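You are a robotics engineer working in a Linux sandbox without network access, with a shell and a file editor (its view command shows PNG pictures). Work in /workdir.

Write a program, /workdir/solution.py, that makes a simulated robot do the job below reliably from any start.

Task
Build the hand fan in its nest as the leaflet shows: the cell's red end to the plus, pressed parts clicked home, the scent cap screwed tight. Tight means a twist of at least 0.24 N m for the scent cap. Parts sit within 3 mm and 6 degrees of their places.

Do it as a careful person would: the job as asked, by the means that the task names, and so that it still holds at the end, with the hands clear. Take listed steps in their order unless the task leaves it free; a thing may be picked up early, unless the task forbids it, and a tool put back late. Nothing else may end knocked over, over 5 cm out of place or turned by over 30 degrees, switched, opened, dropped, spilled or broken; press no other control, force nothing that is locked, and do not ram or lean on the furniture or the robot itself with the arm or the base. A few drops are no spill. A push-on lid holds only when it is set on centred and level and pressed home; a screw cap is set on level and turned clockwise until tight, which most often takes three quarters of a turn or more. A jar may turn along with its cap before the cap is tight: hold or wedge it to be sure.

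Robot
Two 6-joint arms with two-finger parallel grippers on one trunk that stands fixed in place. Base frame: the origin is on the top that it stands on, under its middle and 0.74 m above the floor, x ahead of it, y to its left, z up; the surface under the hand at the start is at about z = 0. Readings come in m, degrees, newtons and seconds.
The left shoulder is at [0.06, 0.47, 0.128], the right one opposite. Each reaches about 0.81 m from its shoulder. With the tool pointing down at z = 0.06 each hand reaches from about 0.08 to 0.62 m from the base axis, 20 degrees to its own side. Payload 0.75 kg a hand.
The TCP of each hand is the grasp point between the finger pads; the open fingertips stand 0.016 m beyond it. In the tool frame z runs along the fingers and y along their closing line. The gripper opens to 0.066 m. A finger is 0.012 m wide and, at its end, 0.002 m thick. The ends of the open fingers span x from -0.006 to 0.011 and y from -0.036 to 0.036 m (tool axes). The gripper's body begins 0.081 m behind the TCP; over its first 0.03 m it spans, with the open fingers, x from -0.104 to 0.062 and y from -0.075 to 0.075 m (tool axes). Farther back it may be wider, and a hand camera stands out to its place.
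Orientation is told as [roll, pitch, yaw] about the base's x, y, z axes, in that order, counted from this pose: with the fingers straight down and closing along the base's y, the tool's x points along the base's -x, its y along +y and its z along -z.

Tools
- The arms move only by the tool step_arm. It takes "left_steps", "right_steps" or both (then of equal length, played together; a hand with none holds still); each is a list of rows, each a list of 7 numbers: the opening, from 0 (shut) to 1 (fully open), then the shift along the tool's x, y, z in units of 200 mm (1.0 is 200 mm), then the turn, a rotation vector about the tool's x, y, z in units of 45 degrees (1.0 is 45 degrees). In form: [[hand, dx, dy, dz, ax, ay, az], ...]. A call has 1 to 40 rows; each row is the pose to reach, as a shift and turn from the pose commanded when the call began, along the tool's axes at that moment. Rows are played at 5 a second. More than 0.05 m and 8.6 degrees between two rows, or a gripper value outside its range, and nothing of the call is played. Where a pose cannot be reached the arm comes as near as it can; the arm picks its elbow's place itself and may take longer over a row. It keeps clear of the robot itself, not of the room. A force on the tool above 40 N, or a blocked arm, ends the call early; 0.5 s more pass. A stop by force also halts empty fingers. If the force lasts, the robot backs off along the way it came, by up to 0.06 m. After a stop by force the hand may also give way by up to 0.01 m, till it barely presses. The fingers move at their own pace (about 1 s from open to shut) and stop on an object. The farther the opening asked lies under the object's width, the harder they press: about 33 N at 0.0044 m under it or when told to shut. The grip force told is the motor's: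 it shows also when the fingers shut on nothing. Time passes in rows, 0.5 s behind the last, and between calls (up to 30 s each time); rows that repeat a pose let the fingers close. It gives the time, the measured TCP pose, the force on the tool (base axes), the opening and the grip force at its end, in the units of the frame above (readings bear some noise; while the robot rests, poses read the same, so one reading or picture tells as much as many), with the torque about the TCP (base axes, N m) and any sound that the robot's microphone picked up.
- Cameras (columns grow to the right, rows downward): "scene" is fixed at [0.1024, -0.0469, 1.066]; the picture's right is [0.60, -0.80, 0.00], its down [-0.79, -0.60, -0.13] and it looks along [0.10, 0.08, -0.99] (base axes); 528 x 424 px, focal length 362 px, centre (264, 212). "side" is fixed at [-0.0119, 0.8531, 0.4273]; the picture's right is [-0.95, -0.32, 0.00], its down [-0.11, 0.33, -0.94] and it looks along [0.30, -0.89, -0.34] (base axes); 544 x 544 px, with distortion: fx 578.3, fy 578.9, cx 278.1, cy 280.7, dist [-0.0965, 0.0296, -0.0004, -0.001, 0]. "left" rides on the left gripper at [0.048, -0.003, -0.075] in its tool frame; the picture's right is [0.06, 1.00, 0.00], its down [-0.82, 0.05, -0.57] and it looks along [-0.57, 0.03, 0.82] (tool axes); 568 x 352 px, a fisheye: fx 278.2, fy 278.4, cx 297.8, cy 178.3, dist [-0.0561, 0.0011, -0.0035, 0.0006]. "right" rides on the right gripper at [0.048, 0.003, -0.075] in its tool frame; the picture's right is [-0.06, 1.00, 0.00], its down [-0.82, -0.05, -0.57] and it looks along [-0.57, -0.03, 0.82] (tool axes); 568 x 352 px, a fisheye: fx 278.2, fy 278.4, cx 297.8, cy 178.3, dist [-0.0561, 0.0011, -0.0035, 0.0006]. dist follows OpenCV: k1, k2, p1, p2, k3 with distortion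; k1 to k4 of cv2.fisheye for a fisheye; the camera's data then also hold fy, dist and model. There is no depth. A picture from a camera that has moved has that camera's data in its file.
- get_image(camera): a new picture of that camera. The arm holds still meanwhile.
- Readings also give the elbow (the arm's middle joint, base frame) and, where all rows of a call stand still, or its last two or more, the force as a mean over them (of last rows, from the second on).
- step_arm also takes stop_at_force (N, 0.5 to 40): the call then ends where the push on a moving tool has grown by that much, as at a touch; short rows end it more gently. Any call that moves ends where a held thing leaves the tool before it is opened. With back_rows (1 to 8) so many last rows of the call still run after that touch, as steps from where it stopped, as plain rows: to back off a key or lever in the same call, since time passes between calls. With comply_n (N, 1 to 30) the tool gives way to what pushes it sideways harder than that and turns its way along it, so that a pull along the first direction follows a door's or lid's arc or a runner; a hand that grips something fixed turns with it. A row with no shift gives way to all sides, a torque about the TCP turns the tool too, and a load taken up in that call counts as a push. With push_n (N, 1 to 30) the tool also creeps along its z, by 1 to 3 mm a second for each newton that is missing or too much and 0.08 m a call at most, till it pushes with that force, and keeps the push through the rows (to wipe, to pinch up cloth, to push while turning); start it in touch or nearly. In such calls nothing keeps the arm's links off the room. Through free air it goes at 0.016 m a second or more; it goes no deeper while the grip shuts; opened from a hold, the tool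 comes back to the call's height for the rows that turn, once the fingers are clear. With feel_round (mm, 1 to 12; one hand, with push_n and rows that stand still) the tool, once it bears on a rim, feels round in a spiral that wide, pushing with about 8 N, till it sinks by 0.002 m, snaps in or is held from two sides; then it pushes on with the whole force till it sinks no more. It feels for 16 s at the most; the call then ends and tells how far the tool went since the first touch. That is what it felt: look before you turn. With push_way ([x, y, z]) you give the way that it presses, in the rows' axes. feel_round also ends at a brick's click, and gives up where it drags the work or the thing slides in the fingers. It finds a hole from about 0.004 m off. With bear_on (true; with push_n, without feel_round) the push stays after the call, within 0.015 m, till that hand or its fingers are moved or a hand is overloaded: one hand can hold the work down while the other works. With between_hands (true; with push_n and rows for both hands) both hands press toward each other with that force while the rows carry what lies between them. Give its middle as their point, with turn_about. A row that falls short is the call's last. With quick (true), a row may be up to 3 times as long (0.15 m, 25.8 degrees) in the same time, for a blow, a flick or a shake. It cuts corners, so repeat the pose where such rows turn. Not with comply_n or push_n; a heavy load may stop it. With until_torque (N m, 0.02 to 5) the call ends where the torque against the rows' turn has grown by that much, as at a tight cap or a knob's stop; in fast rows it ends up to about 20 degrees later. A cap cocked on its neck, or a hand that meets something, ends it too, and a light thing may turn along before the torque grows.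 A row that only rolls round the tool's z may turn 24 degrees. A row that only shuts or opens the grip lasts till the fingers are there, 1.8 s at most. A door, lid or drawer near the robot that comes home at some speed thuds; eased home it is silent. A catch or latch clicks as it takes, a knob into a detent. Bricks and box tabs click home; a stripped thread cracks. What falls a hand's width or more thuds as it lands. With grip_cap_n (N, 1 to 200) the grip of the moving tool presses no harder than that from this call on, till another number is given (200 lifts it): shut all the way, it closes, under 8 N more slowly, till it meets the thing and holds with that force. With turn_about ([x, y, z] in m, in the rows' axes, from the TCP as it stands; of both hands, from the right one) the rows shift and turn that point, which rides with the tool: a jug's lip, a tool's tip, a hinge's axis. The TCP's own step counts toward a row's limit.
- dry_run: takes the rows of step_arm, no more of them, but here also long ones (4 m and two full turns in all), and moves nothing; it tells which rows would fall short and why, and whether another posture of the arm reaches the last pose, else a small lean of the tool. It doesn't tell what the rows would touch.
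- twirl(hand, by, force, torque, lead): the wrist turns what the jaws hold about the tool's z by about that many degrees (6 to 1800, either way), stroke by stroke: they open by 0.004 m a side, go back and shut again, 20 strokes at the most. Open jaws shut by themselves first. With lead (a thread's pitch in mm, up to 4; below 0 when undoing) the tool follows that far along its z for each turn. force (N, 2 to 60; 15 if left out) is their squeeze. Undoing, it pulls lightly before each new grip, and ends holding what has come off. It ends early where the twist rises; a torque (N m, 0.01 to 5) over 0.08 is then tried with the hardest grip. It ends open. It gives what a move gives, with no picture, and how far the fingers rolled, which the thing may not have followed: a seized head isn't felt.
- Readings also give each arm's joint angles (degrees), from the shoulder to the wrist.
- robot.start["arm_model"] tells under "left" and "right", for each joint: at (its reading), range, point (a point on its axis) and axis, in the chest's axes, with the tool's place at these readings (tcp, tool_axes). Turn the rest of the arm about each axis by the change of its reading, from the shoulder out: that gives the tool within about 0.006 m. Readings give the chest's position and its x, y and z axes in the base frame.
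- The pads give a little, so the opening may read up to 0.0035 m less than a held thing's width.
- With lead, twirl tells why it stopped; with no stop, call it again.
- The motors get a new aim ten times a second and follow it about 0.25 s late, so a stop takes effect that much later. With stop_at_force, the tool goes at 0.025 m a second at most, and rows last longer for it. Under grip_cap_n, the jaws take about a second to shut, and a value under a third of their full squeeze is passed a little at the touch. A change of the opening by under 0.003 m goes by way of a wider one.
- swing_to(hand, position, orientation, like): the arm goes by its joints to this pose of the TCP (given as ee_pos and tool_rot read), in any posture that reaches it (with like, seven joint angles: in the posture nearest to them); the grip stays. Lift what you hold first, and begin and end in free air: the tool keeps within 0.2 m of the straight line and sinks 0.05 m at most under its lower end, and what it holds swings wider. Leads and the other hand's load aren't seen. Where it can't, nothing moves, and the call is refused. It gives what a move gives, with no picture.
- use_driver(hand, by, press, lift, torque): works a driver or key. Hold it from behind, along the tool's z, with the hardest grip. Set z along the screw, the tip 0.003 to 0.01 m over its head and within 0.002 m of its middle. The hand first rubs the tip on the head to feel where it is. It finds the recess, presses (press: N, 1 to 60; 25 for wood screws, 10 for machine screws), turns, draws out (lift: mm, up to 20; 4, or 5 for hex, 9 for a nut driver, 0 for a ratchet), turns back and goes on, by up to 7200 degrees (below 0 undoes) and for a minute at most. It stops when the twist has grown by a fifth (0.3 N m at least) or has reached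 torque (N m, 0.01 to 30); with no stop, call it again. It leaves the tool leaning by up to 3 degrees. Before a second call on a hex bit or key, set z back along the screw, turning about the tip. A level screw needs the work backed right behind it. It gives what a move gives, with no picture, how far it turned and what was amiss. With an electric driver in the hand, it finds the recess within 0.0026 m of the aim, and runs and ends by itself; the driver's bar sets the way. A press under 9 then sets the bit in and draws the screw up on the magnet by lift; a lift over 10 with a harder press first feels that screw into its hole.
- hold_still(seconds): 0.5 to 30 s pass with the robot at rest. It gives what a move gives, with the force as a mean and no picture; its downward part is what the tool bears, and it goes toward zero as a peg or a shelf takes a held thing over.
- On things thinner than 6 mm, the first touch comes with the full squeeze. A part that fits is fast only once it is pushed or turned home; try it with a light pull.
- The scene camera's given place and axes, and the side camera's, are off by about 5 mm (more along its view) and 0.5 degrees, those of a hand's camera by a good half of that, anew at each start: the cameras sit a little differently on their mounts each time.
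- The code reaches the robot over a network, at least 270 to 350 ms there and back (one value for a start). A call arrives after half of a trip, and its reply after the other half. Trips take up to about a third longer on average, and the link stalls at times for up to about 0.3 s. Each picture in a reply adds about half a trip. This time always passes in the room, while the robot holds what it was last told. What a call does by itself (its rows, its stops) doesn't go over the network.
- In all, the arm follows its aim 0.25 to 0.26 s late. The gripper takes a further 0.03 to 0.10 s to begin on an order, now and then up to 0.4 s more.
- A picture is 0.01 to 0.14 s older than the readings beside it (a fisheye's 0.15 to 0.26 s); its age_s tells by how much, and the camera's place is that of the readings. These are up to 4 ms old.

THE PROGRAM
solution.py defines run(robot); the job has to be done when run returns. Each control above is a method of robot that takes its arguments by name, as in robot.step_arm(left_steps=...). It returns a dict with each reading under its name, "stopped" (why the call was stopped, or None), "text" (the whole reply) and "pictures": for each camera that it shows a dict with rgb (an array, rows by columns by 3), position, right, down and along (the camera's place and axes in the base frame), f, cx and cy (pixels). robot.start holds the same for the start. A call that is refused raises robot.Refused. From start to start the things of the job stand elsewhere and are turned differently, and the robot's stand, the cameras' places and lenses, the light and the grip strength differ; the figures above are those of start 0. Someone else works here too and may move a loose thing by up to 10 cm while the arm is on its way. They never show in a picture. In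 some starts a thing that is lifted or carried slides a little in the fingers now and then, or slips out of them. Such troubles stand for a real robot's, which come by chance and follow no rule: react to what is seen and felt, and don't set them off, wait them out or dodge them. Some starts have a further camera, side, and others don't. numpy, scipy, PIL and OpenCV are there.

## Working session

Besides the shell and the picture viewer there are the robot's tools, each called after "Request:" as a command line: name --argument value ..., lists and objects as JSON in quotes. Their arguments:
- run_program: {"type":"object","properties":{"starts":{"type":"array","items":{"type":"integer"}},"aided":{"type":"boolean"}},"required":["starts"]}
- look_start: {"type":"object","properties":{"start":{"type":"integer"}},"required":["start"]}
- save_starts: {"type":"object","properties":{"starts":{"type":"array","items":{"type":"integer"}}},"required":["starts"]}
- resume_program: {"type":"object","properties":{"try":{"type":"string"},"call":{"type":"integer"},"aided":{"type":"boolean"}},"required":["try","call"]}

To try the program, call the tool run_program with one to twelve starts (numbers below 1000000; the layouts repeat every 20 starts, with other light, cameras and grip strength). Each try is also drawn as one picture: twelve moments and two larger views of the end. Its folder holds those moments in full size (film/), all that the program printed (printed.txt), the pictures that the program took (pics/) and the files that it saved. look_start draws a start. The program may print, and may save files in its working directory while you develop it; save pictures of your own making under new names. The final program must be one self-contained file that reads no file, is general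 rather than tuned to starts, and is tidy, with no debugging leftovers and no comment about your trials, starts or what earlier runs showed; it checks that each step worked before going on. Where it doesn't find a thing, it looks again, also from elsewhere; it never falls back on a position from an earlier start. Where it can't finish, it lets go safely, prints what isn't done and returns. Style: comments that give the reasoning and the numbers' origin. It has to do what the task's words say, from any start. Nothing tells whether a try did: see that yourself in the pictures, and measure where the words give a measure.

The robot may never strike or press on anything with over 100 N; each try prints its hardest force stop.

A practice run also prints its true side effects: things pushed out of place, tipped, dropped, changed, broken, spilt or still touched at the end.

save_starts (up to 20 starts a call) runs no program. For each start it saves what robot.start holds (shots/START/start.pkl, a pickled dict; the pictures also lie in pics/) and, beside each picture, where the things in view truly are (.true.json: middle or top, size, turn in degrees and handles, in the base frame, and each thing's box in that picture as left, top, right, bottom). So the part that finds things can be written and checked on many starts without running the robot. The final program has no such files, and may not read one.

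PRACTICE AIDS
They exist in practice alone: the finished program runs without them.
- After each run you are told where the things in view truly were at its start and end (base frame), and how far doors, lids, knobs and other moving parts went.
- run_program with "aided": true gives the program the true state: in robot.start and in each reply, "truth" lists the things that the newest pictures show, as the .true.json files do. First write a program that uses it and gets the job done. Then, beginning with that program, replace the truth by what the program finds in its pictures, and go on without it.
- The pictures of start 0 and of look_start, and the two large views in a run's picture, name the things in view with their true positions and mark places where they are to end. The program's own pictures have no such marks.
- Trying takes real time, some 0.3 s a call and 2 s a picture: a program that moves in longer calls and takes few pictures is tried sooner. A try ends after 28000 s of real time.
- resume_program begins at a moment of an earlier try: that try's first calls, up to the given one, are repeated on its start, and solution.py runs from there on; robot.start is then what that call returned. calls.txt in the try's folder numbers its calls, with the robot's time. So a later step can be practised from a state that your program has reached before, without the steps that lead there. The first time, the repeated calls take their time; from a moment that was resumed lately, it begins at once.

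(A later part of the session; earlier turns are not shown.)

```bash
cd /workdir; cat src/30_vision.py src/40_arm.py
```

```text
# --------------------------------------------------------------------------------------
# Pictures, and fitting a shape's edges to them.
# --------------------------------------------------------------------------------------

class Lens:
    """OpenCV's fisheye or radial model, as the picture's data name it."""

    def __init__(self, picture):
        self.focal = np.array([picture["f"], picture.get("fy", picture["f"])], float)
        self.centre = np.array([picture["cx"], picture["cy"]], float)
        self.fisheye = picture.get("model") == "fisheye"
        self.k = np.array(picture.get("dist", np.zeros(5)), float)

    def project(self, points):
        x, y, z, k = points[..., 0], points[..., 1], points[..., 2], self.k
        if self.fisheye:
            r = np.hypot(x, y) + 1e-9
            angle = np.minimum(np.arctan2(r, z), 1.5)
            a2 = angle * angle
            gain = angle * (1 + a2 * (k[0] + a2 * (k[1] + a2 * (k[2] + a2 * k[3])))) / r
        else:
            z = np.maximum(z, 1.0)
            r2 = np.minimum((x * x + y * y) / (z * z), 1.5)
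            gain = (1 + r2 * (k[0] + r2 * (k[1] + r2 * k[4]))) / z
        return np.stack([x * gain, y * gain], -1) * self.focal + self.centre


def sample(image, pixels, mode=cv2.INTER_LINEAR):
    """The image's values at an array of (column, row) places; 0 outside it."""
    flat = np.asarray(pixels, np.float32).reshape(-1, 2)
    padded = np.zeros((-(-max(len(flat), 1) // 1024) * 1024, 2), np.float32)
    padded[:len(flat)] = flat
    values = cv2.remap(image, padded.reshape(-1, 1024, 2), None, mode)
    return values.reshape((-1,) + image.shape[2:])[:len(flat)].reshape(
        pixels.shape[:-1] + image.shape[2:])


class Fit:
    """A pose found in a picture, its covariance, and how well the edges bear it out."""

    def __init__(self, place, covariance, support, count):
        self.place, self.covariance, self.support, self.count = place, covariance, support, count


class View:
    """One picture. Poses handed to its methods are those of a shape in the camera's frame."""

    def __init__(self, picture, camera):
        self.lens = Lens(picture)
        self.camera = camera  # the camera's pose in the base frame
        self.rgb = np.asarray(picture["rgb"])[..., :3]
        self.image = cv2.GaussianBlur(self.rgb.astype(np.float32), (0, 0), 0.6)
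        self.usable = np.zeros(self.rgb.shape[:2], np.uint8)
        self.usable[3:-3, 3:-3] = 1

    def shows(self, points):
        pixels = self.lens.project(points)
        return (sample(self.usable, pixels, cv2.INTER_NEAREST) > 0) & (points[..., 2] > 10)

    def visible_edges(self, shape, place, screens=()):
        """The shape's edges that neither it nor the (shape, pose) pairs in `screens` hide."""
        eye = inverse(place)[:3, 3]
        edges = shape.edges_from(eye)
        edges = edges[self.shows(apply(place, edges[:, :3]))]
        edges = edges[~shape.hides(edges[:, :3], eye)]
        for other, other_place in screens:
            back = inverse(other_place)
            edges = edges[~other.hides(apply(back @ place, edges[:, :3]), back[:3, 3])]
        return edges

    def trace(self, edges, place):
        """Pixels of the edges, and unit normals that point to each edge's left face."""
        points = apply(place, edges[:, :3])
        pixels = self.lens.project(points)
        along = unit(self.lens.project(points + 0.1 * edges[:, 3:6] @ place[:3, :3].T) - pixels)
        return pixels, np.c_[along[:, 1], -along[:, 0]]

    def steps(self, pixels, normals, signs, reach):
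        """Offset and height of the best colour step within `reach` px along each normal."""
        offsets = np.arange(-reach - 1, reach + 1.01, 0.5)
        line = pixels[:, None] + normals[:, None] * offsets[:, None]
        along = normals[:, None, ::-1] * (1.2, -1.2)
        profile = sum(sample(self.image, line + k * along) for k in (-1, 0, 1)) / 3
        slope = profile[:, 2:] - profile[:, :-2]
        height = np.linalg.norm(slope, axis=2) / np.sqrt(3)
        offsets, middle = offsets[2:-2], height[:, 1:-1]
        merit = np.sqrt(middle) * np.exp(-0.5 * (offsets / (0.7 * reach)) ** 2)
        merit *= (middle >= height[:, 2:]) & (middle > height[:, :-2])
        merit *= slope[:, 1:-1].sum(2) * signs[:, None] >= 0
        best, rows = merit.argmax(1), np.arange(len(pixels))
        a, b, c = (height[rows, best + k] for k in range(3))
        peak = np.clip(0.25 * (a - c) / np.minimum(a - 2 * b + c, -1e-6), -0.25, 0.25)
        return offsets[best] + peak, np.where(merit.max(1) > 0, b, 0)

    def refine(self, shape, place, prior, covariance, screens=(), reaches=(5, 4, 3, 2, 2)):
        """Gauss-Newton fit of the edges from `place` on, held by a Gaussian prior."""
        stiffness = np.linalg.inv(covariance)
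        edges = self.visible_edges(shape, place, screens)
        if len(edges) < 8:
            return Fit(prior, covariance, 0.0, len(edges))
        for reach in reaches:
            pixels, normals = self.trace(edges, place)
            offsets, heights = self.steps(pixels, normals, edges[:, 6], reach)
            found = pixels + normals * offsets[:, None]
            # Steps under 2.5 grey levels are grain; from 12 on a step counts in full.
            trust = np.clip((heights - 2.5) / 9.5, 0, 1)
            scale = max(0.4, reach / 5)
            for _ in range(3):
                points = apply(place, edges[:, :3])
                pixels = self.lens.project(points)
                error = ((found - pixels) * normals).sum(1)
                slide = np.stack([((self.lens.project(points + 0.01 * axis) - pixels)
                                   * normals).sum(1) / 0.01 for axis in place[:3, :3].T], 1)
                jacobian = np.c_[slide, np.cross(edges[:, :3], slide)]
                # Neighbouring samples share their errors, hence twice the scale as deviation.
                weight = trust / (1 + (error / scale) ** 2) / (2 * scale) ** 2
                normal = jacobian.T @ (jacobian * weight[:, None]) + stiffness
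                pull = jacobian.T @ (weight * error) - stiffness @ to_twist(inverse(prior) @ place)
                place = place @ from_twist(np.linalg.solve(normal, pull))
        support = np.mean((np.abs(error) < 0.9) & (heights > 4))
        return Fit(place, np.linalg.inv(normal), support, len(edges))

    def search(self, shape, place, reach, yaws=(0.0,), screens=(), keep=3):
        """The level shifts (within `reach` mm) and turns of `place` that meet the most edges."""
        blurred = cv2.GaussianBlur(self.image, (0, 0), 1.1)
        gradient = np.dstack([cv2.Sobel(blurred, cv2.CV_32F, 1, 0) / 8,
                              cv2.Sobel(blurred, cv2.CV_32F, 0, 1) / 8])
        pitch = 2.0 * np.linalg.norm(place[:3, 3]) / self.lens.focal[0]  # 2 px on the shape
        line = np.arange(-(reach // pitch), reach // pitch + 1) * pitch
        shifts = np.array([(x, y, 0) for x in line for y in line])
        results = []
        for yaw in yaws:
            turned = place @ level(yaw=yaw)
            edges = self.visible_edges(shape, turned, screens)
            if len(edges) < 8:
                continue
            edges = edges[::len(edges) // 120 + 1]
            _, normals = self.trace(edges, turned)
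            pixels = self.lens.project(apply(turned, edges[:, :3])
                                       + (shifts @ place[:3, :3].T)[:, None])
            slope = (sample(gradient[..., :3].copy(), pixels) * normals[:, :1]
                     + sample(gradient[..., 3:].copy(), pixels) * normals[:, 1:])
            height = np.linalg.norm(slope, axis=2) * (slope.sum(2) * edges[:, 6] >= 0)
            merit = (height / (height + 10)).mean(1).reshape(len(line), -1).astype(np.float32)
            peaks = np.flatnonzero(merit >= cv2.dilate(merit, np.ones((3, 3))))
            for index in peaks[np.argsort(-merit.flat[peaks])[:keep]]:
                results.append((merit.flat[index], place @ level(*shifts[index], yaw)))
        return [found for _, found in sorted(results, key=lambda r: -r[0])[:keep]]


# --------------------------------------------------------------------------------------
# The arm. All motion is planned in joint angles, where sag and friction are simple.
# --------------------------------------------------------------------------------------

FULL_OPENING = 66.0
FINGERTIP = np.array([3.8, 0.0, 16.0])  # middle of the two fingertips in the tool frame
# N mm of torque for each radian between a joint and its command, from pressing on the table.
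JOINT_STIFFNESS = np.array([200e3, 200e3, 220e3, 60e3, 68e3, 17e3])


class Interrupted(Exception):
    """A move ended early, or the arm is not where it was sent."""


class Chain:
    """Forward and inverse kinematics from the robot's own arm model."""

    JOINTS = [0, 1, 3, 4, 5, 6]  # the third of the seven listed joints is a dummy

    def __init__(self, model, chest):
        self.home = np.radians(model["at"])[self.JOINTS]
        self.limits = np.radians(model["range"])[self.JOINTS]
        self.points = apply(chest, 1000 * np.array(model["point"])[self.JOINTS])
        self.axes = unit(np.array(model["axis"])[self.JOINTS]) @ chest[:3, :3].T
        self.tool = chest @ pose(nearest_rotation(np.transpose(model["tool_axes"])),
                                 1000 * np.array(model["tcp"]))
        self.shoulder = self.points[1]

    def frames(self, q):
        """The tool's pose, and each joint's axis and a point on it."""
        rotation, shift = np.eye(3), np.zeros(3)
        axes, points = np.empty((6, 3)), np.empty((6, 3))
        for k in range(6):
            axes[k], points[k] = rotation @ self.axes[k], rotation @ self.points[k] + shift
            rotation = rotation @ rotation_of(self.axes[k] * (q[k] - self.home[k]))
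            shift = points[k] - rotation @ self.points[k]
        return pose(rotation, shift) @ self.tool, axes, points

    def forward(self, q):
        return self.frames(q)[0]

    def jacobian(self, q):
        tool, axes, points = self.frames(q)
        return tool, np.vstack([np.cross(axes, tool[:3, 3] - points).T, axes.T])

    def solve(self, goal, q):
        """The joint angles for `goal` that are reached from q; None if there are none."""
        q = np.array(q, float)
        scale = np.array([1, 1, 1, 200, 200, 200])
        for _ in range(25):
            tool, jacobian = self.jacobian(q)
            error = scale * np.r_[goal[:3, 3] - tool[:3, 3],
                                  vector_of(goal[:3, :3] @ tool[:3, :3].T)]
            if np.abs(error).max() < 0.005:
                return q
            jacobian = jacobian * scale[:, None]
            step = np.linalg.solve(jacobian.T @ jacobian + 4 * np.eye(6), jacobian.T @ error)
            q += step * min(1.0, 0.5 / np.abs(step).max())
            q[2] = max(q[2], 2 * DEG)  # the elbow bends one way only
        return None


class Arm:
    """`q` are the joint angles as the motors read them; the links stand at q + `zero_error`."""

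    def __init__(self, robot, side):
        self.robot, self.side = robot, side
        self.sign = 1 if side == "left" else -1
        start = robot.start
        chest = pose(nearest_rotation(np.transpose(start["chest axes"])),
                     1000 * np.array(start["chest position"]))
        self.chain = Chain(start["arm_model"][side], chest)
        self.zero_error = np.zeros(6)
        self.mount = None          # the camera's pose in the tool frame
        self.opening = FULL_OPENING
        self.learnt = np.zeros((6, 2))  # what the model lacks of each joint's sag and friction
        self.doubt = np.tile(np.diag([0.2 * DEG, 0.15 * DEG]) ** 2, (6, 1, 1))
        self.bearing = np.zeros(6)      # the share of the command that presses down
        self.heard = []
        self.read(start)
        self.command, self.in_step = self.q.copy(), False

    # ---- state

    def read(self, reply):
        side = self.side
        rotation = Rotation.from_euler("xyz", reply[side + "_tool_rot"], degrees=True).as_matrix()
        reading = pose(rotation @ DOWN, 1000 * np.array(reply[side + "_ee_pos"]))
        # Joints (to 0.1 degrees) and pose (to 0.1 mm and degrees) together give q more finely.
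        q = np.radians(reply[side + "_joint angles"])[Chain.JOINTS]
        tool, jacobian = self.chain.jacobian(q)
        error = np.r_[reading[:3, 3] - tool[:3, 3], vector_of(reading[:3, :3] @ tool[:3, :3].T)]
        weighted = jacobian.T * np.repeat([1, 1 / DEG ** 2], 3)
        self.q = q + np.linalg.solve(weighted @ jacobian + np.eye(6) / DEG ** 2, weighted @ error)
        self.force = np.array(reply.get(side + "_mean force", reply[side + "_force"]))
        self.torque = np.array(reply[side + "_torque"])
        self.width = 1000 * reply[side + "_width"]
        self.squeeze = reply[side + "_grasp_force"]
        self.heard += [line[7:] for line in reply["text"].splitlines() if line.startswith("heard: ")]
        self.reply = reply

    def tool(self, q=None):
        return self.chain.forward((self.q if q is None else q) + self.zero_error)

    def reach(self, goal, q):
        """Joint angles for a pose, in the posture of q; None if out of range."""
        q = self.chain.solve(goal, q + self.zero_error)
        if q is None or (q < self.chain.limits[:, 0] + 5 * DEG).any() or (
                q > self.chain.limits[:, 1] - 5 * DEG).any():
            return None
        return q - self.zero_error

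    def near(self, goal, q=None):
        q = self.reach(goal, self.q if q is None else q)
        if q is None:
            raise Interrupted("a pose is out of reach")
        return q

    def posture(self, goal):
        """Joint angles for a pose with the elbow up and the wrist down; None if out of range."""
        wrist = goal[:3, 3] - 200 * goal[:3, 2] - self.chain.shoulder  # 200 mm behind the TCP
        if np.linalg.norm(wrist) > 600:
            return None
        home, q = self.chain.tool, self.chain.home.copy()
        reach = home[:3, 3] - self.chain.shoulder
        swing = wrapped(np.arctan2(wrist[1], wrist[0]) - np.arctan2(reach[1], reach[0]))
        q[0] += swing * np.sign(self.chain.axes[0, 2])
        roll = yaw_of(goal @ pose(DOWN)) - yaw_of(home @ pose(DOWN)) - swing
        q[5] = wrapped(q[5] + roll * np.sign(self.chain.axes[5, 2]))
        q = self.chain.solve(goal, q)
        if q is None:
            return None
        q[5] = wrapped(q[5])
        room = np.minimum(q - self.chain.limits[:, 0], self.chain.limits[:, 1] - q)
        return q - self.zero_error if room.min() > 12 * DEG and q[4] > 12 * DEG else None

    # ---- sag and friction

    def lead(self, q, way):
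        """How far the command must lie beyond q for joints that come from the side `way`."""
        tool, _, points = self.chain.frames(q)
        out = np.linalg.norm((tool[:3, 3] - points[1])[:2])
        # Measured in free air: the shoulder's sag and friction grow with the reach.
        sag = np.array([0, -0.0029 * (out - 90), -0.5, 0, 0, 0])
        friction = np.array([0.22, 0.15 - 0.35 * sag[1], 0.3, 0.2, 0.1, 0.35])
        return sag * DEG + self.learnt[:, 0] + way * np.maximum(friction * DEG + self.learnt[:, 1], 0)

    def learn(self, miss, way, travel):
        """Kalman update after a free move: friction stays, the sag changes with the posture."""
        for k in np.flatnonzero(travel > 0.1 * DEG):
            doubt, row = self.doubt[k], np.array([1, way[k]])
            doubt[0, 0] += (0.02 * DEG + 0.004 * travel.max()) ** 2
            gain = doubt @ row / (row @ doubt @ row + (0.13 * DEG) ** 2)
            self.learnt[k] += gain * miss[k]
            doubt -= np.outer(gain, row @ doubt)

    def send(self, commands, openings=None, **options):
        """Play joint commands as rows, at most 40 to a call."""
        openings = [self.opening] * len(commands) if openings is None else openings
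        for first in range(0, len(commands), 40):
            back, rows = inverse(self.chain.forward(self.command)), []
            for command, opening in list(zip(commands, openings))[first:first + 40]:
                twist = to_twist(back @ self.chain.forward(command))
                rows.append([float(np.clip(opening / FULL_OPENING, 0, 1)),
                             *(twist[:3] / 200).tolist(), *(twist[3:] / (45 * DEG)).tolist()])
            reply = self.robot.step_arm(**{self.side + "_steps": rows}, **options)
            self.read(reply)
            self.command, self.opening = np.array(command), opening
            if reply["stopped"]:
                self.command, self.in_step = self.q.copy(), False
                raise Interrupted(reply["stopped"])

    def follow(self, path, force=None, **options):
        """Go through joint angles, each joint's command leading it by its sag and friction.

        Near or in touch, give a force: the tool then also bears straight down with so many N.
        """
        before, command = self.q, self.command - self.bearing
        self.bearing = -(force or 0) * self.chain.jacobian(path[-1])[1][2] / JOINT_STIFFNESS
        anchor, way, commands = before.copy(), np.zeros(6), []
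        for q in path:
            moves = np.abs(q - anchor) > 0.04 * DEG  # the others keep their command, and so stay
            way[moves], anchor[moves] = np.sign(q - anchor)[moves], q[moves]
            command = np.where(moves, q + self.lead(q, way), command)
            commands.append(command + self.bearing)
        self.send(self.spaced(commands), **options)
        miss = path[-1] - self.q
        if force is None:
            if np.abs(miss).max() > 2.5 * DEG:
                self.in_step = False
                raise Interrupted("the arm did not get where it was sent")
            self.learn(miss, way, np.abs(self.q - before))

    def spaced(self, commands, shift=42.0, turn=7.5 * DEG):
        """The commands, with more put between them where a row would be too long."""
        rows, last = [], self.command
        for command in commands:
            count = 1
            while True:
                steps = np.linspace(last, command, count + 1)
                poses = [self.chain.forward(step) for step in steps]
                twists = np.array([to_twist(inverse(a) @ b) for a, b in zip(poses, poses[1:])])
                excess = max(np.linalg.norm(twists[:, :3], axis=1).max() / shift,
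                             np.linalg.norm(twists[:, 3:], axis=1).max() / turn)
                if excess <= 1:
                    break
                count = max(count + 1, int(count * excess))
            rows += list(steps[1:])
            last = command
        return rows

    # ---- moves

    def swing(self, q):
        """Go by the robot's own joint move, after which the commanded pose is known again."""
        command = q + self.lead(q, np.sign(q - self.q))
        goal = self.chain.forward(command)
        angles = Rotation.from_matrix(goal[:3, :3] @ DOWN).as_euler("xyz", degrees=True)
        self.read(self.robot.swing_to(
            hand=self.side, position=(goal[:3, 3] / 1000).tolist(), orientation=angles.tolist(),
            like=np.degrees(np.insert(command, 2, 0)).tolist()))
        self.command, self.in_step = command, not self.reply["stopped"]
        if not self.in_step:
            self.command = self.q.copy()
            raise Interrupted(self.reply["stopped"])

    def straight(self, goal, step=12.0):
        """Joint angles along the straight line from the tool to `goal`."""
        start = self.tool()
        shift, turn = goal[:3, 3] - start[:3, 3], vector_of(goal[:3, :3] @ start[:3, :3].T)
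        count = int(max(np.linalg.norm(shift) / step, np.linalg.norm(turn) / (6 * DEG))) + 1
        path = [self.q]
        for part in np.arange(1, count + 1) / count:
            path.append(self.near(pose(rotation_of(turn * part) @ start[:3, :3],
                                       start[:3, 3] + shift * part), path[-1]))
        return path[1:]

    def slide(self, goal, force=None):
        self.follow(self.straight(goal), force)

    def miss(self, goal, point=FINGERTIP):
        return apply(goal, point) - apply(self.tool(), point)

    def settle(self, goal, across, up, point=FINGERTIP, tries=6):
        """Creep up on a pose: each move ends about 0.5 mm off, but the reading tells where."""
        for _ in range(tries):
            miss = self.miss(goal, point)
            turn = np.linalg.norm(vector_of(goal[:3, :3] @ self.tool()[:3, :3].T))
            if np.hypot(miss[0], miss[1]) < across and abs(miss[2]) < up and turn < 0.8 * DEG:
                return True
            self.slide(goal)
        return False

    def jaws(self, opening, **options):
        self.send([self.command] * 2, [opening] * 2, **options)

    def rest(self):
        """Let the arm come to rest: a hand camera's picture is up to 0.26 s old."""
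        self.send([self.command])
```

```bash
cd /workdir; cat src/50_hand.py src/60_site.py
```

```text
# --------------------------------------------------------------------------------------
# The hand: how it looks to its own camera, and the room it takes up.
# --------------------------------------------------------------------------------------

# One finger of the shut gripper in the tool frame, from its outline in the hand cameras.
TIP_NEAR, TIP_FAR, ROOT_FAR = (8.7, -0.15, 16), (-1.1, -0.15, 16), (-21.6, 5.55, -40)
TIP_BACK, MIDDLE_BACK = (8.7, 1.85, 16), (14.85, 15.3, -15)
FINGER_OUTLINE = [TIP_NEAR, TIP_FAR, ROOT_FAR, (-32, 8, -66), (-30, 50, -75), (20, 90, -75),
                  (28, 34, -52), (27, 29, -47), (19, 24, -36), TIP_BACK, TIP_NEAR]


def both_fingers(points, width):
    points = np.asarray(points, float) + (0, width / 2, 0)
    return points, points * (1, -1, 1)


def finger_shape(width):
    shape = Shape()
    for a, b in ((TIP_NEAR, TIP_FAR), (TIP_FAR, ROOT_FAR), (TIP_BACK, MIDDLE_BACK)):
        for points in both_fingers(np.linspace(a, b, 21)[1:-1], width):
            shape.curve(points)
    return shape


def mask_fingers(view, mount, width):
    outline = np.vstack([np.linspace(a, b, 8) for a, b in zip(FINGER_OUTLINE, FINGER_OUTLINE[1:])])
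    mask = np.zeros_like(view.usable)
    for points in both_fingers(outline, width):
        pixels = view.lens.project(apply(inverse(mount), points))
        cv2.fillPoly(mask, [np.round(pixels).astype(np.int32)], 1)
    view.usable[cv2.dilate(mask, np.ones((7, 7), np.uint8)) > 0] = 0


def hand_points(width):
    """Points on the surface of the fingers, and of the gripper's body with its camera."""
    sections = ((16, -2.0, 9.5, 0, 2.2), (-15, -13, 15, 3, 15.3), (-45, -24, 27, 6, 29))
    corners = np.array([[(x, y, z) for x in (x0, (x0 + x1) / 2, x1) for y in (y0, y1)]
                        for z, x0, x1, y0, y1 in sections])
    finger = np.vstack([np.linspace(corners[0], corners[1], 9),
                        np.linspace(corners[1], corners[2], 4)[1:]]).reshape(-1, 3)
    body = [(x, y, z) for x in (-104, -50, 0, 62) for y in (-75, -37, 0, 37, 75)
            for z in (-81, -111)]
    camera = [(x, y, -62) for x in (35, 66) for y in (-22, 22)]
    return np.vstack(both_fingers(finger, width)), np.array(body + camera, float)


def take_picture(arm):
    arm.rest()
    picture = arm.robot.get_image(camera=arm.side)["pictures"][arm.side]
    if arm.mount is None:  # the picture's data tell the mount as it was drawn up
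        axes = np.transpose([picture["right"], picture["down"], picture["along"]])
        arm.mount = inverse(arm.chain.forward(arm.q)) @ pose(
            nearest_rotation(axes), 1000 * np.array(picture["position"]))
    view = View(picture, arm.tool() @ arm.mount)
    rows, columns = np.indices(view.usable.shape)
    middle = np.array(view.usable.shape) / 2
    view.usable[np.hypot(rows - middle[0], columns - middle[1]) > 262] = 0  # the lens's rim
    return view


def look(arm):
    view = take_picture(arm)
    mask_fingers(view, arm.mount, arm.width)
    return view


def calibrate_camera(arm):
    """The camera sits a few mm off its mount; the fingers' outlines tell how."""
    place = None
    for opening in (12.0, 38.0, FULL_OPENING):
        arm.jaws(opening)
        view, fingers = take_picture(arm), finger_shape(arm.width)
        if place is None:
            place = inverse(arm.mount)
            carry = adjoint(arm.mount)
            covariance = carry @ spread(3, 3, 0.25, 0.25) @ carry.T
            starts = [found for z in (-6, -3, 0, 3, 6)
                      for found in view.search(fingers, place @ level(z=z), 8, keep=1)]
        fit = max((view.refine(fingers, start, place, covariance, reaches=(4, 3, 2, 2))
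                   for start in starts), key=lambda f: f.support)
        place, covariance, starts = fit.place, fit.covariance, [fit.place]
    arm.mount = inverse(place)
    return fit.support



# --------------------------------------------------------------------------------------
# The site: what stands where, and how the arms' readings err.
# --------------------------------------------------------------------------------------

PLATE_TOP = 10.0  # the shell's head lies on the nest's plate


class Site:
    def __init__(self, robot):
        self.arms = [Arm(robot, "left"), Arm(robot, "right")]
        self.parts = parts_of_the_fan()
        self.nest = None
        self.fixtures = []   # (shape, pose) of what is neither a part nor the nest
        self.sightings = []  # (arm, joint angles, Fit in the camera's frame, is it the nest)

    def work(self):
        """The nest with the parts that are in it, in the shell's frame."""
        shape = Shape().add(nest_shape(), level(z=-9.0), edges=not self.parts[0].fitted)
        for part in self.parts:
            if part.fitted:
                shape.add(part.shape, part.seat, edges=part.looks <= 1)
        return shape

    def work_place(self):
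        return self.nest @ level(z=PLATE_TOP)

    def obstacles(self, without=None):
        loose = [(part.shape, part.place) for part in self.parts
                 if part.place is not None and part is not without]
        return loose + [(self.work(), self.work_place())] + self.fixtures

    def calibrate(self):
        """Find the joints' zero errors with which the nest stands still and all lies level."""
        noise = spread(0.7, 0.7, 0.25, 0.25)  # what zero errors alone do not explain

        def errors(x):
            zeros = {"left": x[:6], "right": x[6:12]}
            rows = [x[:12] / (2.5 * DEG)]
            for arm, q, fit, is_nest in self.sightings:
                seen = arm.chain.forward(q + zeros[arm.side]) @ arm.mount @ fit.place
                if is_nest:
                    expected, use = level(x[12], x[13], PLATE_TOP, x[14]), slice(0, 6)
                else:
                    expected, use = level(*seen[:2, 3], 0, yaw_of(seen)), slice(2, 5)
                root = np.linalg.cholesky((fit.covariance + noise)[use, use])
                rows.append(np.linalg.solve(root, to_twist(inverse(expected) @ seen)[use]))
            return np.concatenate(rows)

        start = np.r_[self.arms[0].zero_error, self.arms[1].zero_error,
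                      self.nest[:2, 3], yaw_of(self.nest)]
        result = least_squares(errors, start, x_scale=[DEG] * 12 + [3, 3, DEG],
                               loss="soft_l1", f_scale=2, max_nfev=12)
        self.arms[0].zero_error, self.arms[1].zero_error = result.x[:6], result.x[6:12]
        self.nest = level(*result.x[12:14], 0, result.x[14])
        return result


def clearance(points, obstacles):
    """The least distance from the points to the obstacles, counted up to 40 mm."""
    least = 40.0
    for shape, place in obstacles:
        local = apply(inverse(place), points)
        low, high = shape.bounds()
        local = local[((local > low - least) & (local < high + least)).all(1)]
        if len(local):
            least = min(least, shape.distance(local).min())
    return least


def find(view, shape, expected, covariance, reach=0.0, yaws=(0.0,), heights=(0.0,), screens=()):
    """The best fit of a shape near its expected pose in the base frame."""
    back = inverse(view.camera)
    prior, screens = back @ expected, [(other, back @ place) for other, place in screens]
    fits = [view.refine(shape, prior, prior, covariance, screens)]
    for z in heights if reach else ():
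        for start in view.search(shape, prior @ level(z=z), reach, yaws, screens):
            fits.append(view.refine(shape, start, start @ level(z=-z), covariance, screens))
    return max(fits, key=lambda fit: fit.support)


# --------------------------------------------------------------------------------------
# Ways through free air.
# --------------------------------------------------------------------------------------

CARRY_HEIGHT = 50.0  # nothing that lies loose on the bench is taller than 34 mm


def crossing(arm, q, goal, q_goal):
    """Joint angles along a straight line on which a held part stays level; None if out of reach."""
    start = arm.tool(q)
    turn = goal[:3, :3] @ start[:3, :3].T
    rough = (q_goal - q)[[0, 5]] @ np.sign(arm.chain.axes[[0, 5], 2])
    yaw = rough + wrapped(yaw_of(turn) - rough)
    rest = vector_of(rotation_of([0, 0, -yaw]) @ turn)
    shift = goal[:3, 3] - start[:3, 3]
    count = int(max(np.linalg.norm(shift) / 30, abs(yaw) / (7 * DEG),
                    np.linalg.norm(rest) / (5 * DEG))) + 1
    path = [q]
    for part in np.arange(1, count + 1) / count:
        rotation = rotation_of([0, 0, yaw * part]) @ rotation_of(rest * part) @ start[:3, :3]
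        q = arm.reach(pose(rotation, start[:3, 3] + shift * part), path[-1])
        if q is None:
            return None
        path.append(q)
    return path[1:] if np.abs(path[-1] - q_goal).max() < DEG else None


def route(arm, goal, obstacles, load=None):
    """Up, across and down to `goal`, as low as keeps 12 mm clear of everything."""
    points = np.vstack(hand_points(arm.opening) + (() if load is None else (load,)))
    start, q_goal = arm.tool(), arm.posture(goal)
    if q_goal is None:
        raise Interrupted("a pose is out of reach")

    def raised(place, height):
        return shifted(place, z=max(0, height - apply(place, points)[:, 2].min()))

    def drawn_in(place, distance):
        """The same pose, nearer to the shoulder, where the arm can go higher and turn freely."""
        out = (place[:3, 3] - arm.chain.shoulder)[:2]
        return shifted(place, *(-unit(out) * max(0, np.linalg.norm(out) - distance)))

    for distance, height in itertools.product((np.inf, 480, 380), CARRY_HEIGHT + np.arange(5) * 20):
        first, last = raised(start, height), raised(goal, height)
        path = [arm.q]
        stops = [first, drawn_in(first, distance), drawn_in(last, distance), last, goal]
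        for index, stop in enumerate(stops):
            q = arm.posture(stop) if index >= 2 else arm.reach(stop, path[-1])
            leg = None if q is None else crossing(arm, path[-1], stop, q)
            if leg is None or (0 < index < 4 and min(
                    clearance(apply(arm.tool(step), points), obstacles) for step in leg) < 12):
                break
            path += [step for step in leg if np.abs(step - path[-1]).max() > 1e-4]
        else:
            return path[1:] or path
    raise Interrupted("there is no free way for the hand")


def strain(arm, goal):
    """How awkward a pose is, with room to rise above it: 0 when easy, inf when out of reach."""
    q = arm.posture(shifted(goal, z=70))
    if q is None or arm.posture(goal) is None:
        return np.inf
    bend, roll = q[2] / DEG, abs(q[5]) / DEG
    # A stretched arm moves in jerks; a folded one brings the wrist close to its own base.
    if not 25 < bend < 150:
        return np.inf
    return max(0, (55 - bend) / 15) ** 2 + max(0, (bend - 130) / 15) ** 2 + (roll / 150) ** 4
```

```bash
cd /workdir; cat src/70_handling.py
```

```text
# --------------------------------------------------------------------------------------
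# Choosing a hand and a grasp.
# --------------------------------------------------------------------------------------

LEANS = np.radians([0, 10, -10, 20, -20, 30])  # leaning the fingers lengthens the reach


def grasp_costs(arm, part, place, lean, obstacles):
    """For each way to hold a part at `place`: the arm's strain and the hand's want of room."""
    fingers, body = hand_points(part.width + 8)
    costs = []
    for yaw in part.grip_yaws:
        tool = place @ part.grasp(yaw, lean)
        cost = strain(arm, tool)
        if cost < np.inf:
            room = min(clearance(apply(tool, fingers), obstacles),
                       clearance(apply(tool, body), obstacles) - 12)
            cost += np.inf if room < -1.5 else (max(0, 8 - room) / 5) ** 2
        costs.append(cost)
    return np.array(costs)


def best_move(site, part, source, target, arms):
    """The cheapest (cost, arm, grasp, target) to take a part from a pose (None: any) to another."""
    obstacles, best = site.obstacles(without=part), (np.inf, None, None, None)
    for lean, arm in itertools.product(LEANS, arms):
        base = (lean / (15 * DEG)) ** 2
        if base >= best[0]:
            break
        picks = 0 * part.grip_yaws if source is None else grasp_costs(arm, part, source, lean, obstacles)
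        if base + picks.min() >= best[0]:
            continue
        drops = grasp_costs(arm, part, target, lean, obstacles)
        i, j = (picks.argmin(), drops.argmin()) if part.round else [(picks + drops).argmin()] * 2
        if base + picks[i] + drops[j] < best[0]:
            turned = target @ level(yaw=part.grip_yaws[j] - part.grip_yaws[i])
            best = base + picks[i] + drops[j], arm, part.grasp(part.grip_yaws[i], lean), turned
    return best


def travel(site, arm, goal, part=None, held=None):
    load = None if held is None else apply(held, part.points)
    obstacles = site.obstacles(without=None if held is None else part)
    arm.follow(route(arm, goal, obstacles, load))


def aimed(arm, target, yaw, lean, distance):
    """The tool pose from which the camera has `target` in the middle of its picture."""
    rotation = pointing(yaw, lean)
    return pose(rotation, target - rotation @ apply(arm.mount, (0, 0, distance)))


def park(site, arm):
    travel(site, arm, pose(pointing(0, 0), (250, 440 * arm.sign, 200)))


def sight_nest(site, arm, count=4):
    """Look at the nest from several sides; the differences show the joints' zero errors."""
    middle = apply(site.nest, (-50, 0, 10))
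    out = np.arctan2(*(middle - arm.chain.shoulder)[1::-1])
    for turn, distance in ((0, 230), (-55, 170), (55, 170), (0, 150))[:count]:
        goals = [aimed(arm, middle, out + turn * DEG, lean * DEG, distance + back)
                 for back in (0, 50, 100) for lean in (-15, 0, 15, 25)]
        goals = [goal for goal in goals if strain(arm, shifted(goal, z=-40)) < 2
                 and apply(goal, FINGERTIP)[2] > 60
                 and clearance(apply(goal, np.vstack(hand_points(arm.opening))), site.obstacles()) > 25]
        if not goals:
            continue
        travel(site, arm, goals[0])
        view = look(arm)
        known = any(sighting[0] is arm for sighting in site.sightings)
        fit = find(view, site.work(), site.work_place(), spread(10, 8, 3, 3), 14 if known else 35,
                   np.radians([0] if known else [-4, 0, 4]), (0,) if known else (-16, -8, 0, 8, 16))
        note("nest", arm, view, site.work(), fit, site.work_place())
        if fit.support > 0.55:
            site.sightings.append((arm, arm.q.copy(), fit, True))
            result = site.calibrate()
            log("  zero", np.degrees(result.x[:12]), site.nest[:2, 3], np.abs(result.fun[12:]).max())


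def measure(site, arm, part, reach):
    """Where a part lies on the bench, from where the hand is now; None if it is not there."""
    view = look(arm)
    yaws = part.yaws(8) if reach > 20 else (0.0,)
    fit = find(view, part.shape, part.place, spread(6, 1.5, 0.7, 6), reach, yaws)
    note(part.name, arm, view, part.shape, fit, part.place)
    return view.camera @ fit.place if fit.support > 0.55 else None


def pick(site, arm, part, grasp):
    """Take a part up; returns its pose in the tool frame."""
    rise = max(part.top - part.grip[2] + 18, 35)
    arm.opening = min(part.width + 16, FULL_OPENING)
    travel(site, arm, shifted(part.place @ grasp, z=rise), part)
    for reach, height in ((22, part.top - part.grip[2] + 5), (5, 0)):
        place = measure(site, arm, part, reach)
        if place is None:
            raise Interrupted("the part is not where it was")
        if part.round:  # keep the hand's turn, whichever way the part's own x axis points now
            grasp = level(yaw=yaw_of(part.place) - yaw_of(place)) @ grasp
        part.place = place
        arm.slide(shifted(place @ grasp, z=height))
        arm.settle(shifted(place @ grasp, z=height), 1.0, 0.7)
    held = inverse(arm.tool()) @ part.place
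    log("  miss", arm.miss(part.place @ grasp))
    arm.jaws(0.0, grip_cap_n=25)
    log("  width", arm.width, arm.squeeze)
    held = shifted(held, y=-apply(held, part.grip)[1])
    arm.slide(shifted(arm.tool(), z=15))
    return in_hand(arm, look(arm), part, held, spread(0.6, 0.4, 1, 2))


def in_hand(arm, view, part, held, covariance):
    """The held part's pose in the tool frame. A slide in the fingers shows along the columns."""
    prior = inverse(arm.mount) @ held
    fit = max((view.refine(part.shape, shifted(prior, y=y), prior, covariance, reaches=(3, 3, 2, 2))
               for y in (0, -1.5, 1.5, -3, 3)), key=lambda f: f.support)
    note(part.name + " held", arm, view, part.shape, fit, arm.tool() @ held)
    return arm.mount @ fit.place


def put_down(site, arm, part, held, spot):
    goal = spot @ inverse(held)
    travel(site, arm, shifted(goal, z=8), part, held)
    for height in (2, -2):
        arm.slide(shifted(goal, z=height), 0)
    release(arm, part)
    part.place = spot


def release(arm, part):
    arm.slide(shifted(arm.tool(), z=-0.2), 0)
    arm.jaws(part.width + 7)
    arm.slide(shifted(arm.tool(), z=part.top - part.grip[2] + 10), 0)


def plan(site, part):
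    """The arm, grasp and target of the next move, and whether that move seats the part."""
    seat = site.work_place() @ shifted(part.seat, z=part.entry / 2)
    direct = best_move(site, part, part.place, seat, site.arms)
    ideal = best_move(site, part, None, seat, site.arms)
    log("  plan", direct[0], ideal[0])
    if direct[0] < ideal[0] + 1.5:
        return (*direct[1:], True)
    # A part that is awkward to reach is first laid down where the better hand can take it.
    obstacles = site.obstacles(without=part)
    best = direct[0] - 1, *direct[1:], True
    spots = [level(x, y) for x in range(140, 400, 30) for y in range(-240, 241, 30)]
    spots.sort(key=lambda spot: max(np.linalg.norm(spot[:3, 3] - arm.chain.shoulder)
                                    for arm in (ideal[1], site.arms[int(part.place[1, 3] < 0)])))
    yaws = [0] if part.round else np.radians([0, 90, 180, 270])
    tried = 0
    for spot, yaw in itertools.product(spots, yaws):
        spot = spot @ level(yaw=yaw)
        if clearance(apply(spot, part.points), obstacles) < 25:
            continue
        first = best_move(site, part, part.place, spot, site.arms)
        cost = first[0] / 4 + best_move(site, part, spot, seat, [ideal[1]])[0]
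        if cost < best[0]:
            best = cost, *first[1:], False
        tried += 1
        if best[0] < ideal[0] + 0.7 or tried > 16:
            break
    if best[0] == np.inf:
        raise Interrupted("neither hand can reach it")
    return best[1:]


def aim(site, arm, part, held, target):
    """Measure the held part over the bare bench, then the work: the part's pose and its goal."""
    hover = shifted(target @ inverse(held), z=part.entry / 2 + 10)
    beside = site.nest[:3, 1] * arm.sign * (65 + min(part.radius, 35))
    travel(site, arm, shifted(hover, *beside), part, held)
    held = in_hand(arm, look(arm), part, held, spread(0.7, 1.5, 1, 1))
    hover = shifted(target @ inverse(held), z=part.entry / 2 + 10)
    aside = np.zeros(3)
    if part.radius > 30:  # it would hide its own seat
        aside = 60 * hover[:3, 1] * np.sign(hover[:3, 1] @ (arm.chain.shoulder - hover[:3, 3]))
    travel(site, arm, shifted(hover, *aside), part, held)
    view = look(arm)
    fit = find(view, site.work(), site.work_place(), spread(2, 1.5, 0.5, 0.5), 5,
               screens=[(part.shape, arm.tool() @ held)])
    note("work", arm, view, site.work(), fit, site.work_place())
    target = view.camera @ fit.place @ part.seat
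    if part.round:
        target = target @ level(yaw=yaw_of(inverse(target) @ arm.tool() @ held))
    goal = target @ inverse(held)
    travel(site, arm, shifted(goal, z=part.entry + 6), part, held)
    return held, goal


def engage(arm, part, held, goal, offsets):
    """Lower the part onto its seat again and again, a little off each time, till it sinks in."""
    foot = held[:3, 3]
    for offset in offsets:
        aimed_at = shifted(goal, *offset)
        arm.slide(shifted(aimed_at, z=part.entry + 2.5), 0)
        arm.settle(shifted(aimed_at, z=part.entry + 2.5), 0.45, 0.8, foot, tries=8)
        log("  peck", offset, -arm.miss(goal, foot))
        force, height = 0, -arm.miss(goal, foot)[2]
        while force <= 6:
            arm.slide(shifted(aimed_at, z=height - 2), force)
            before, height = height, -arm.miss(goal, foot)[2]
            log("    F", force, -arm.miss(goal, foot), arm.force, arm.heard)
            if height < part.entry - 2.5:
                return True
            force += 2 * (before - height < 0.6)
    return False
```

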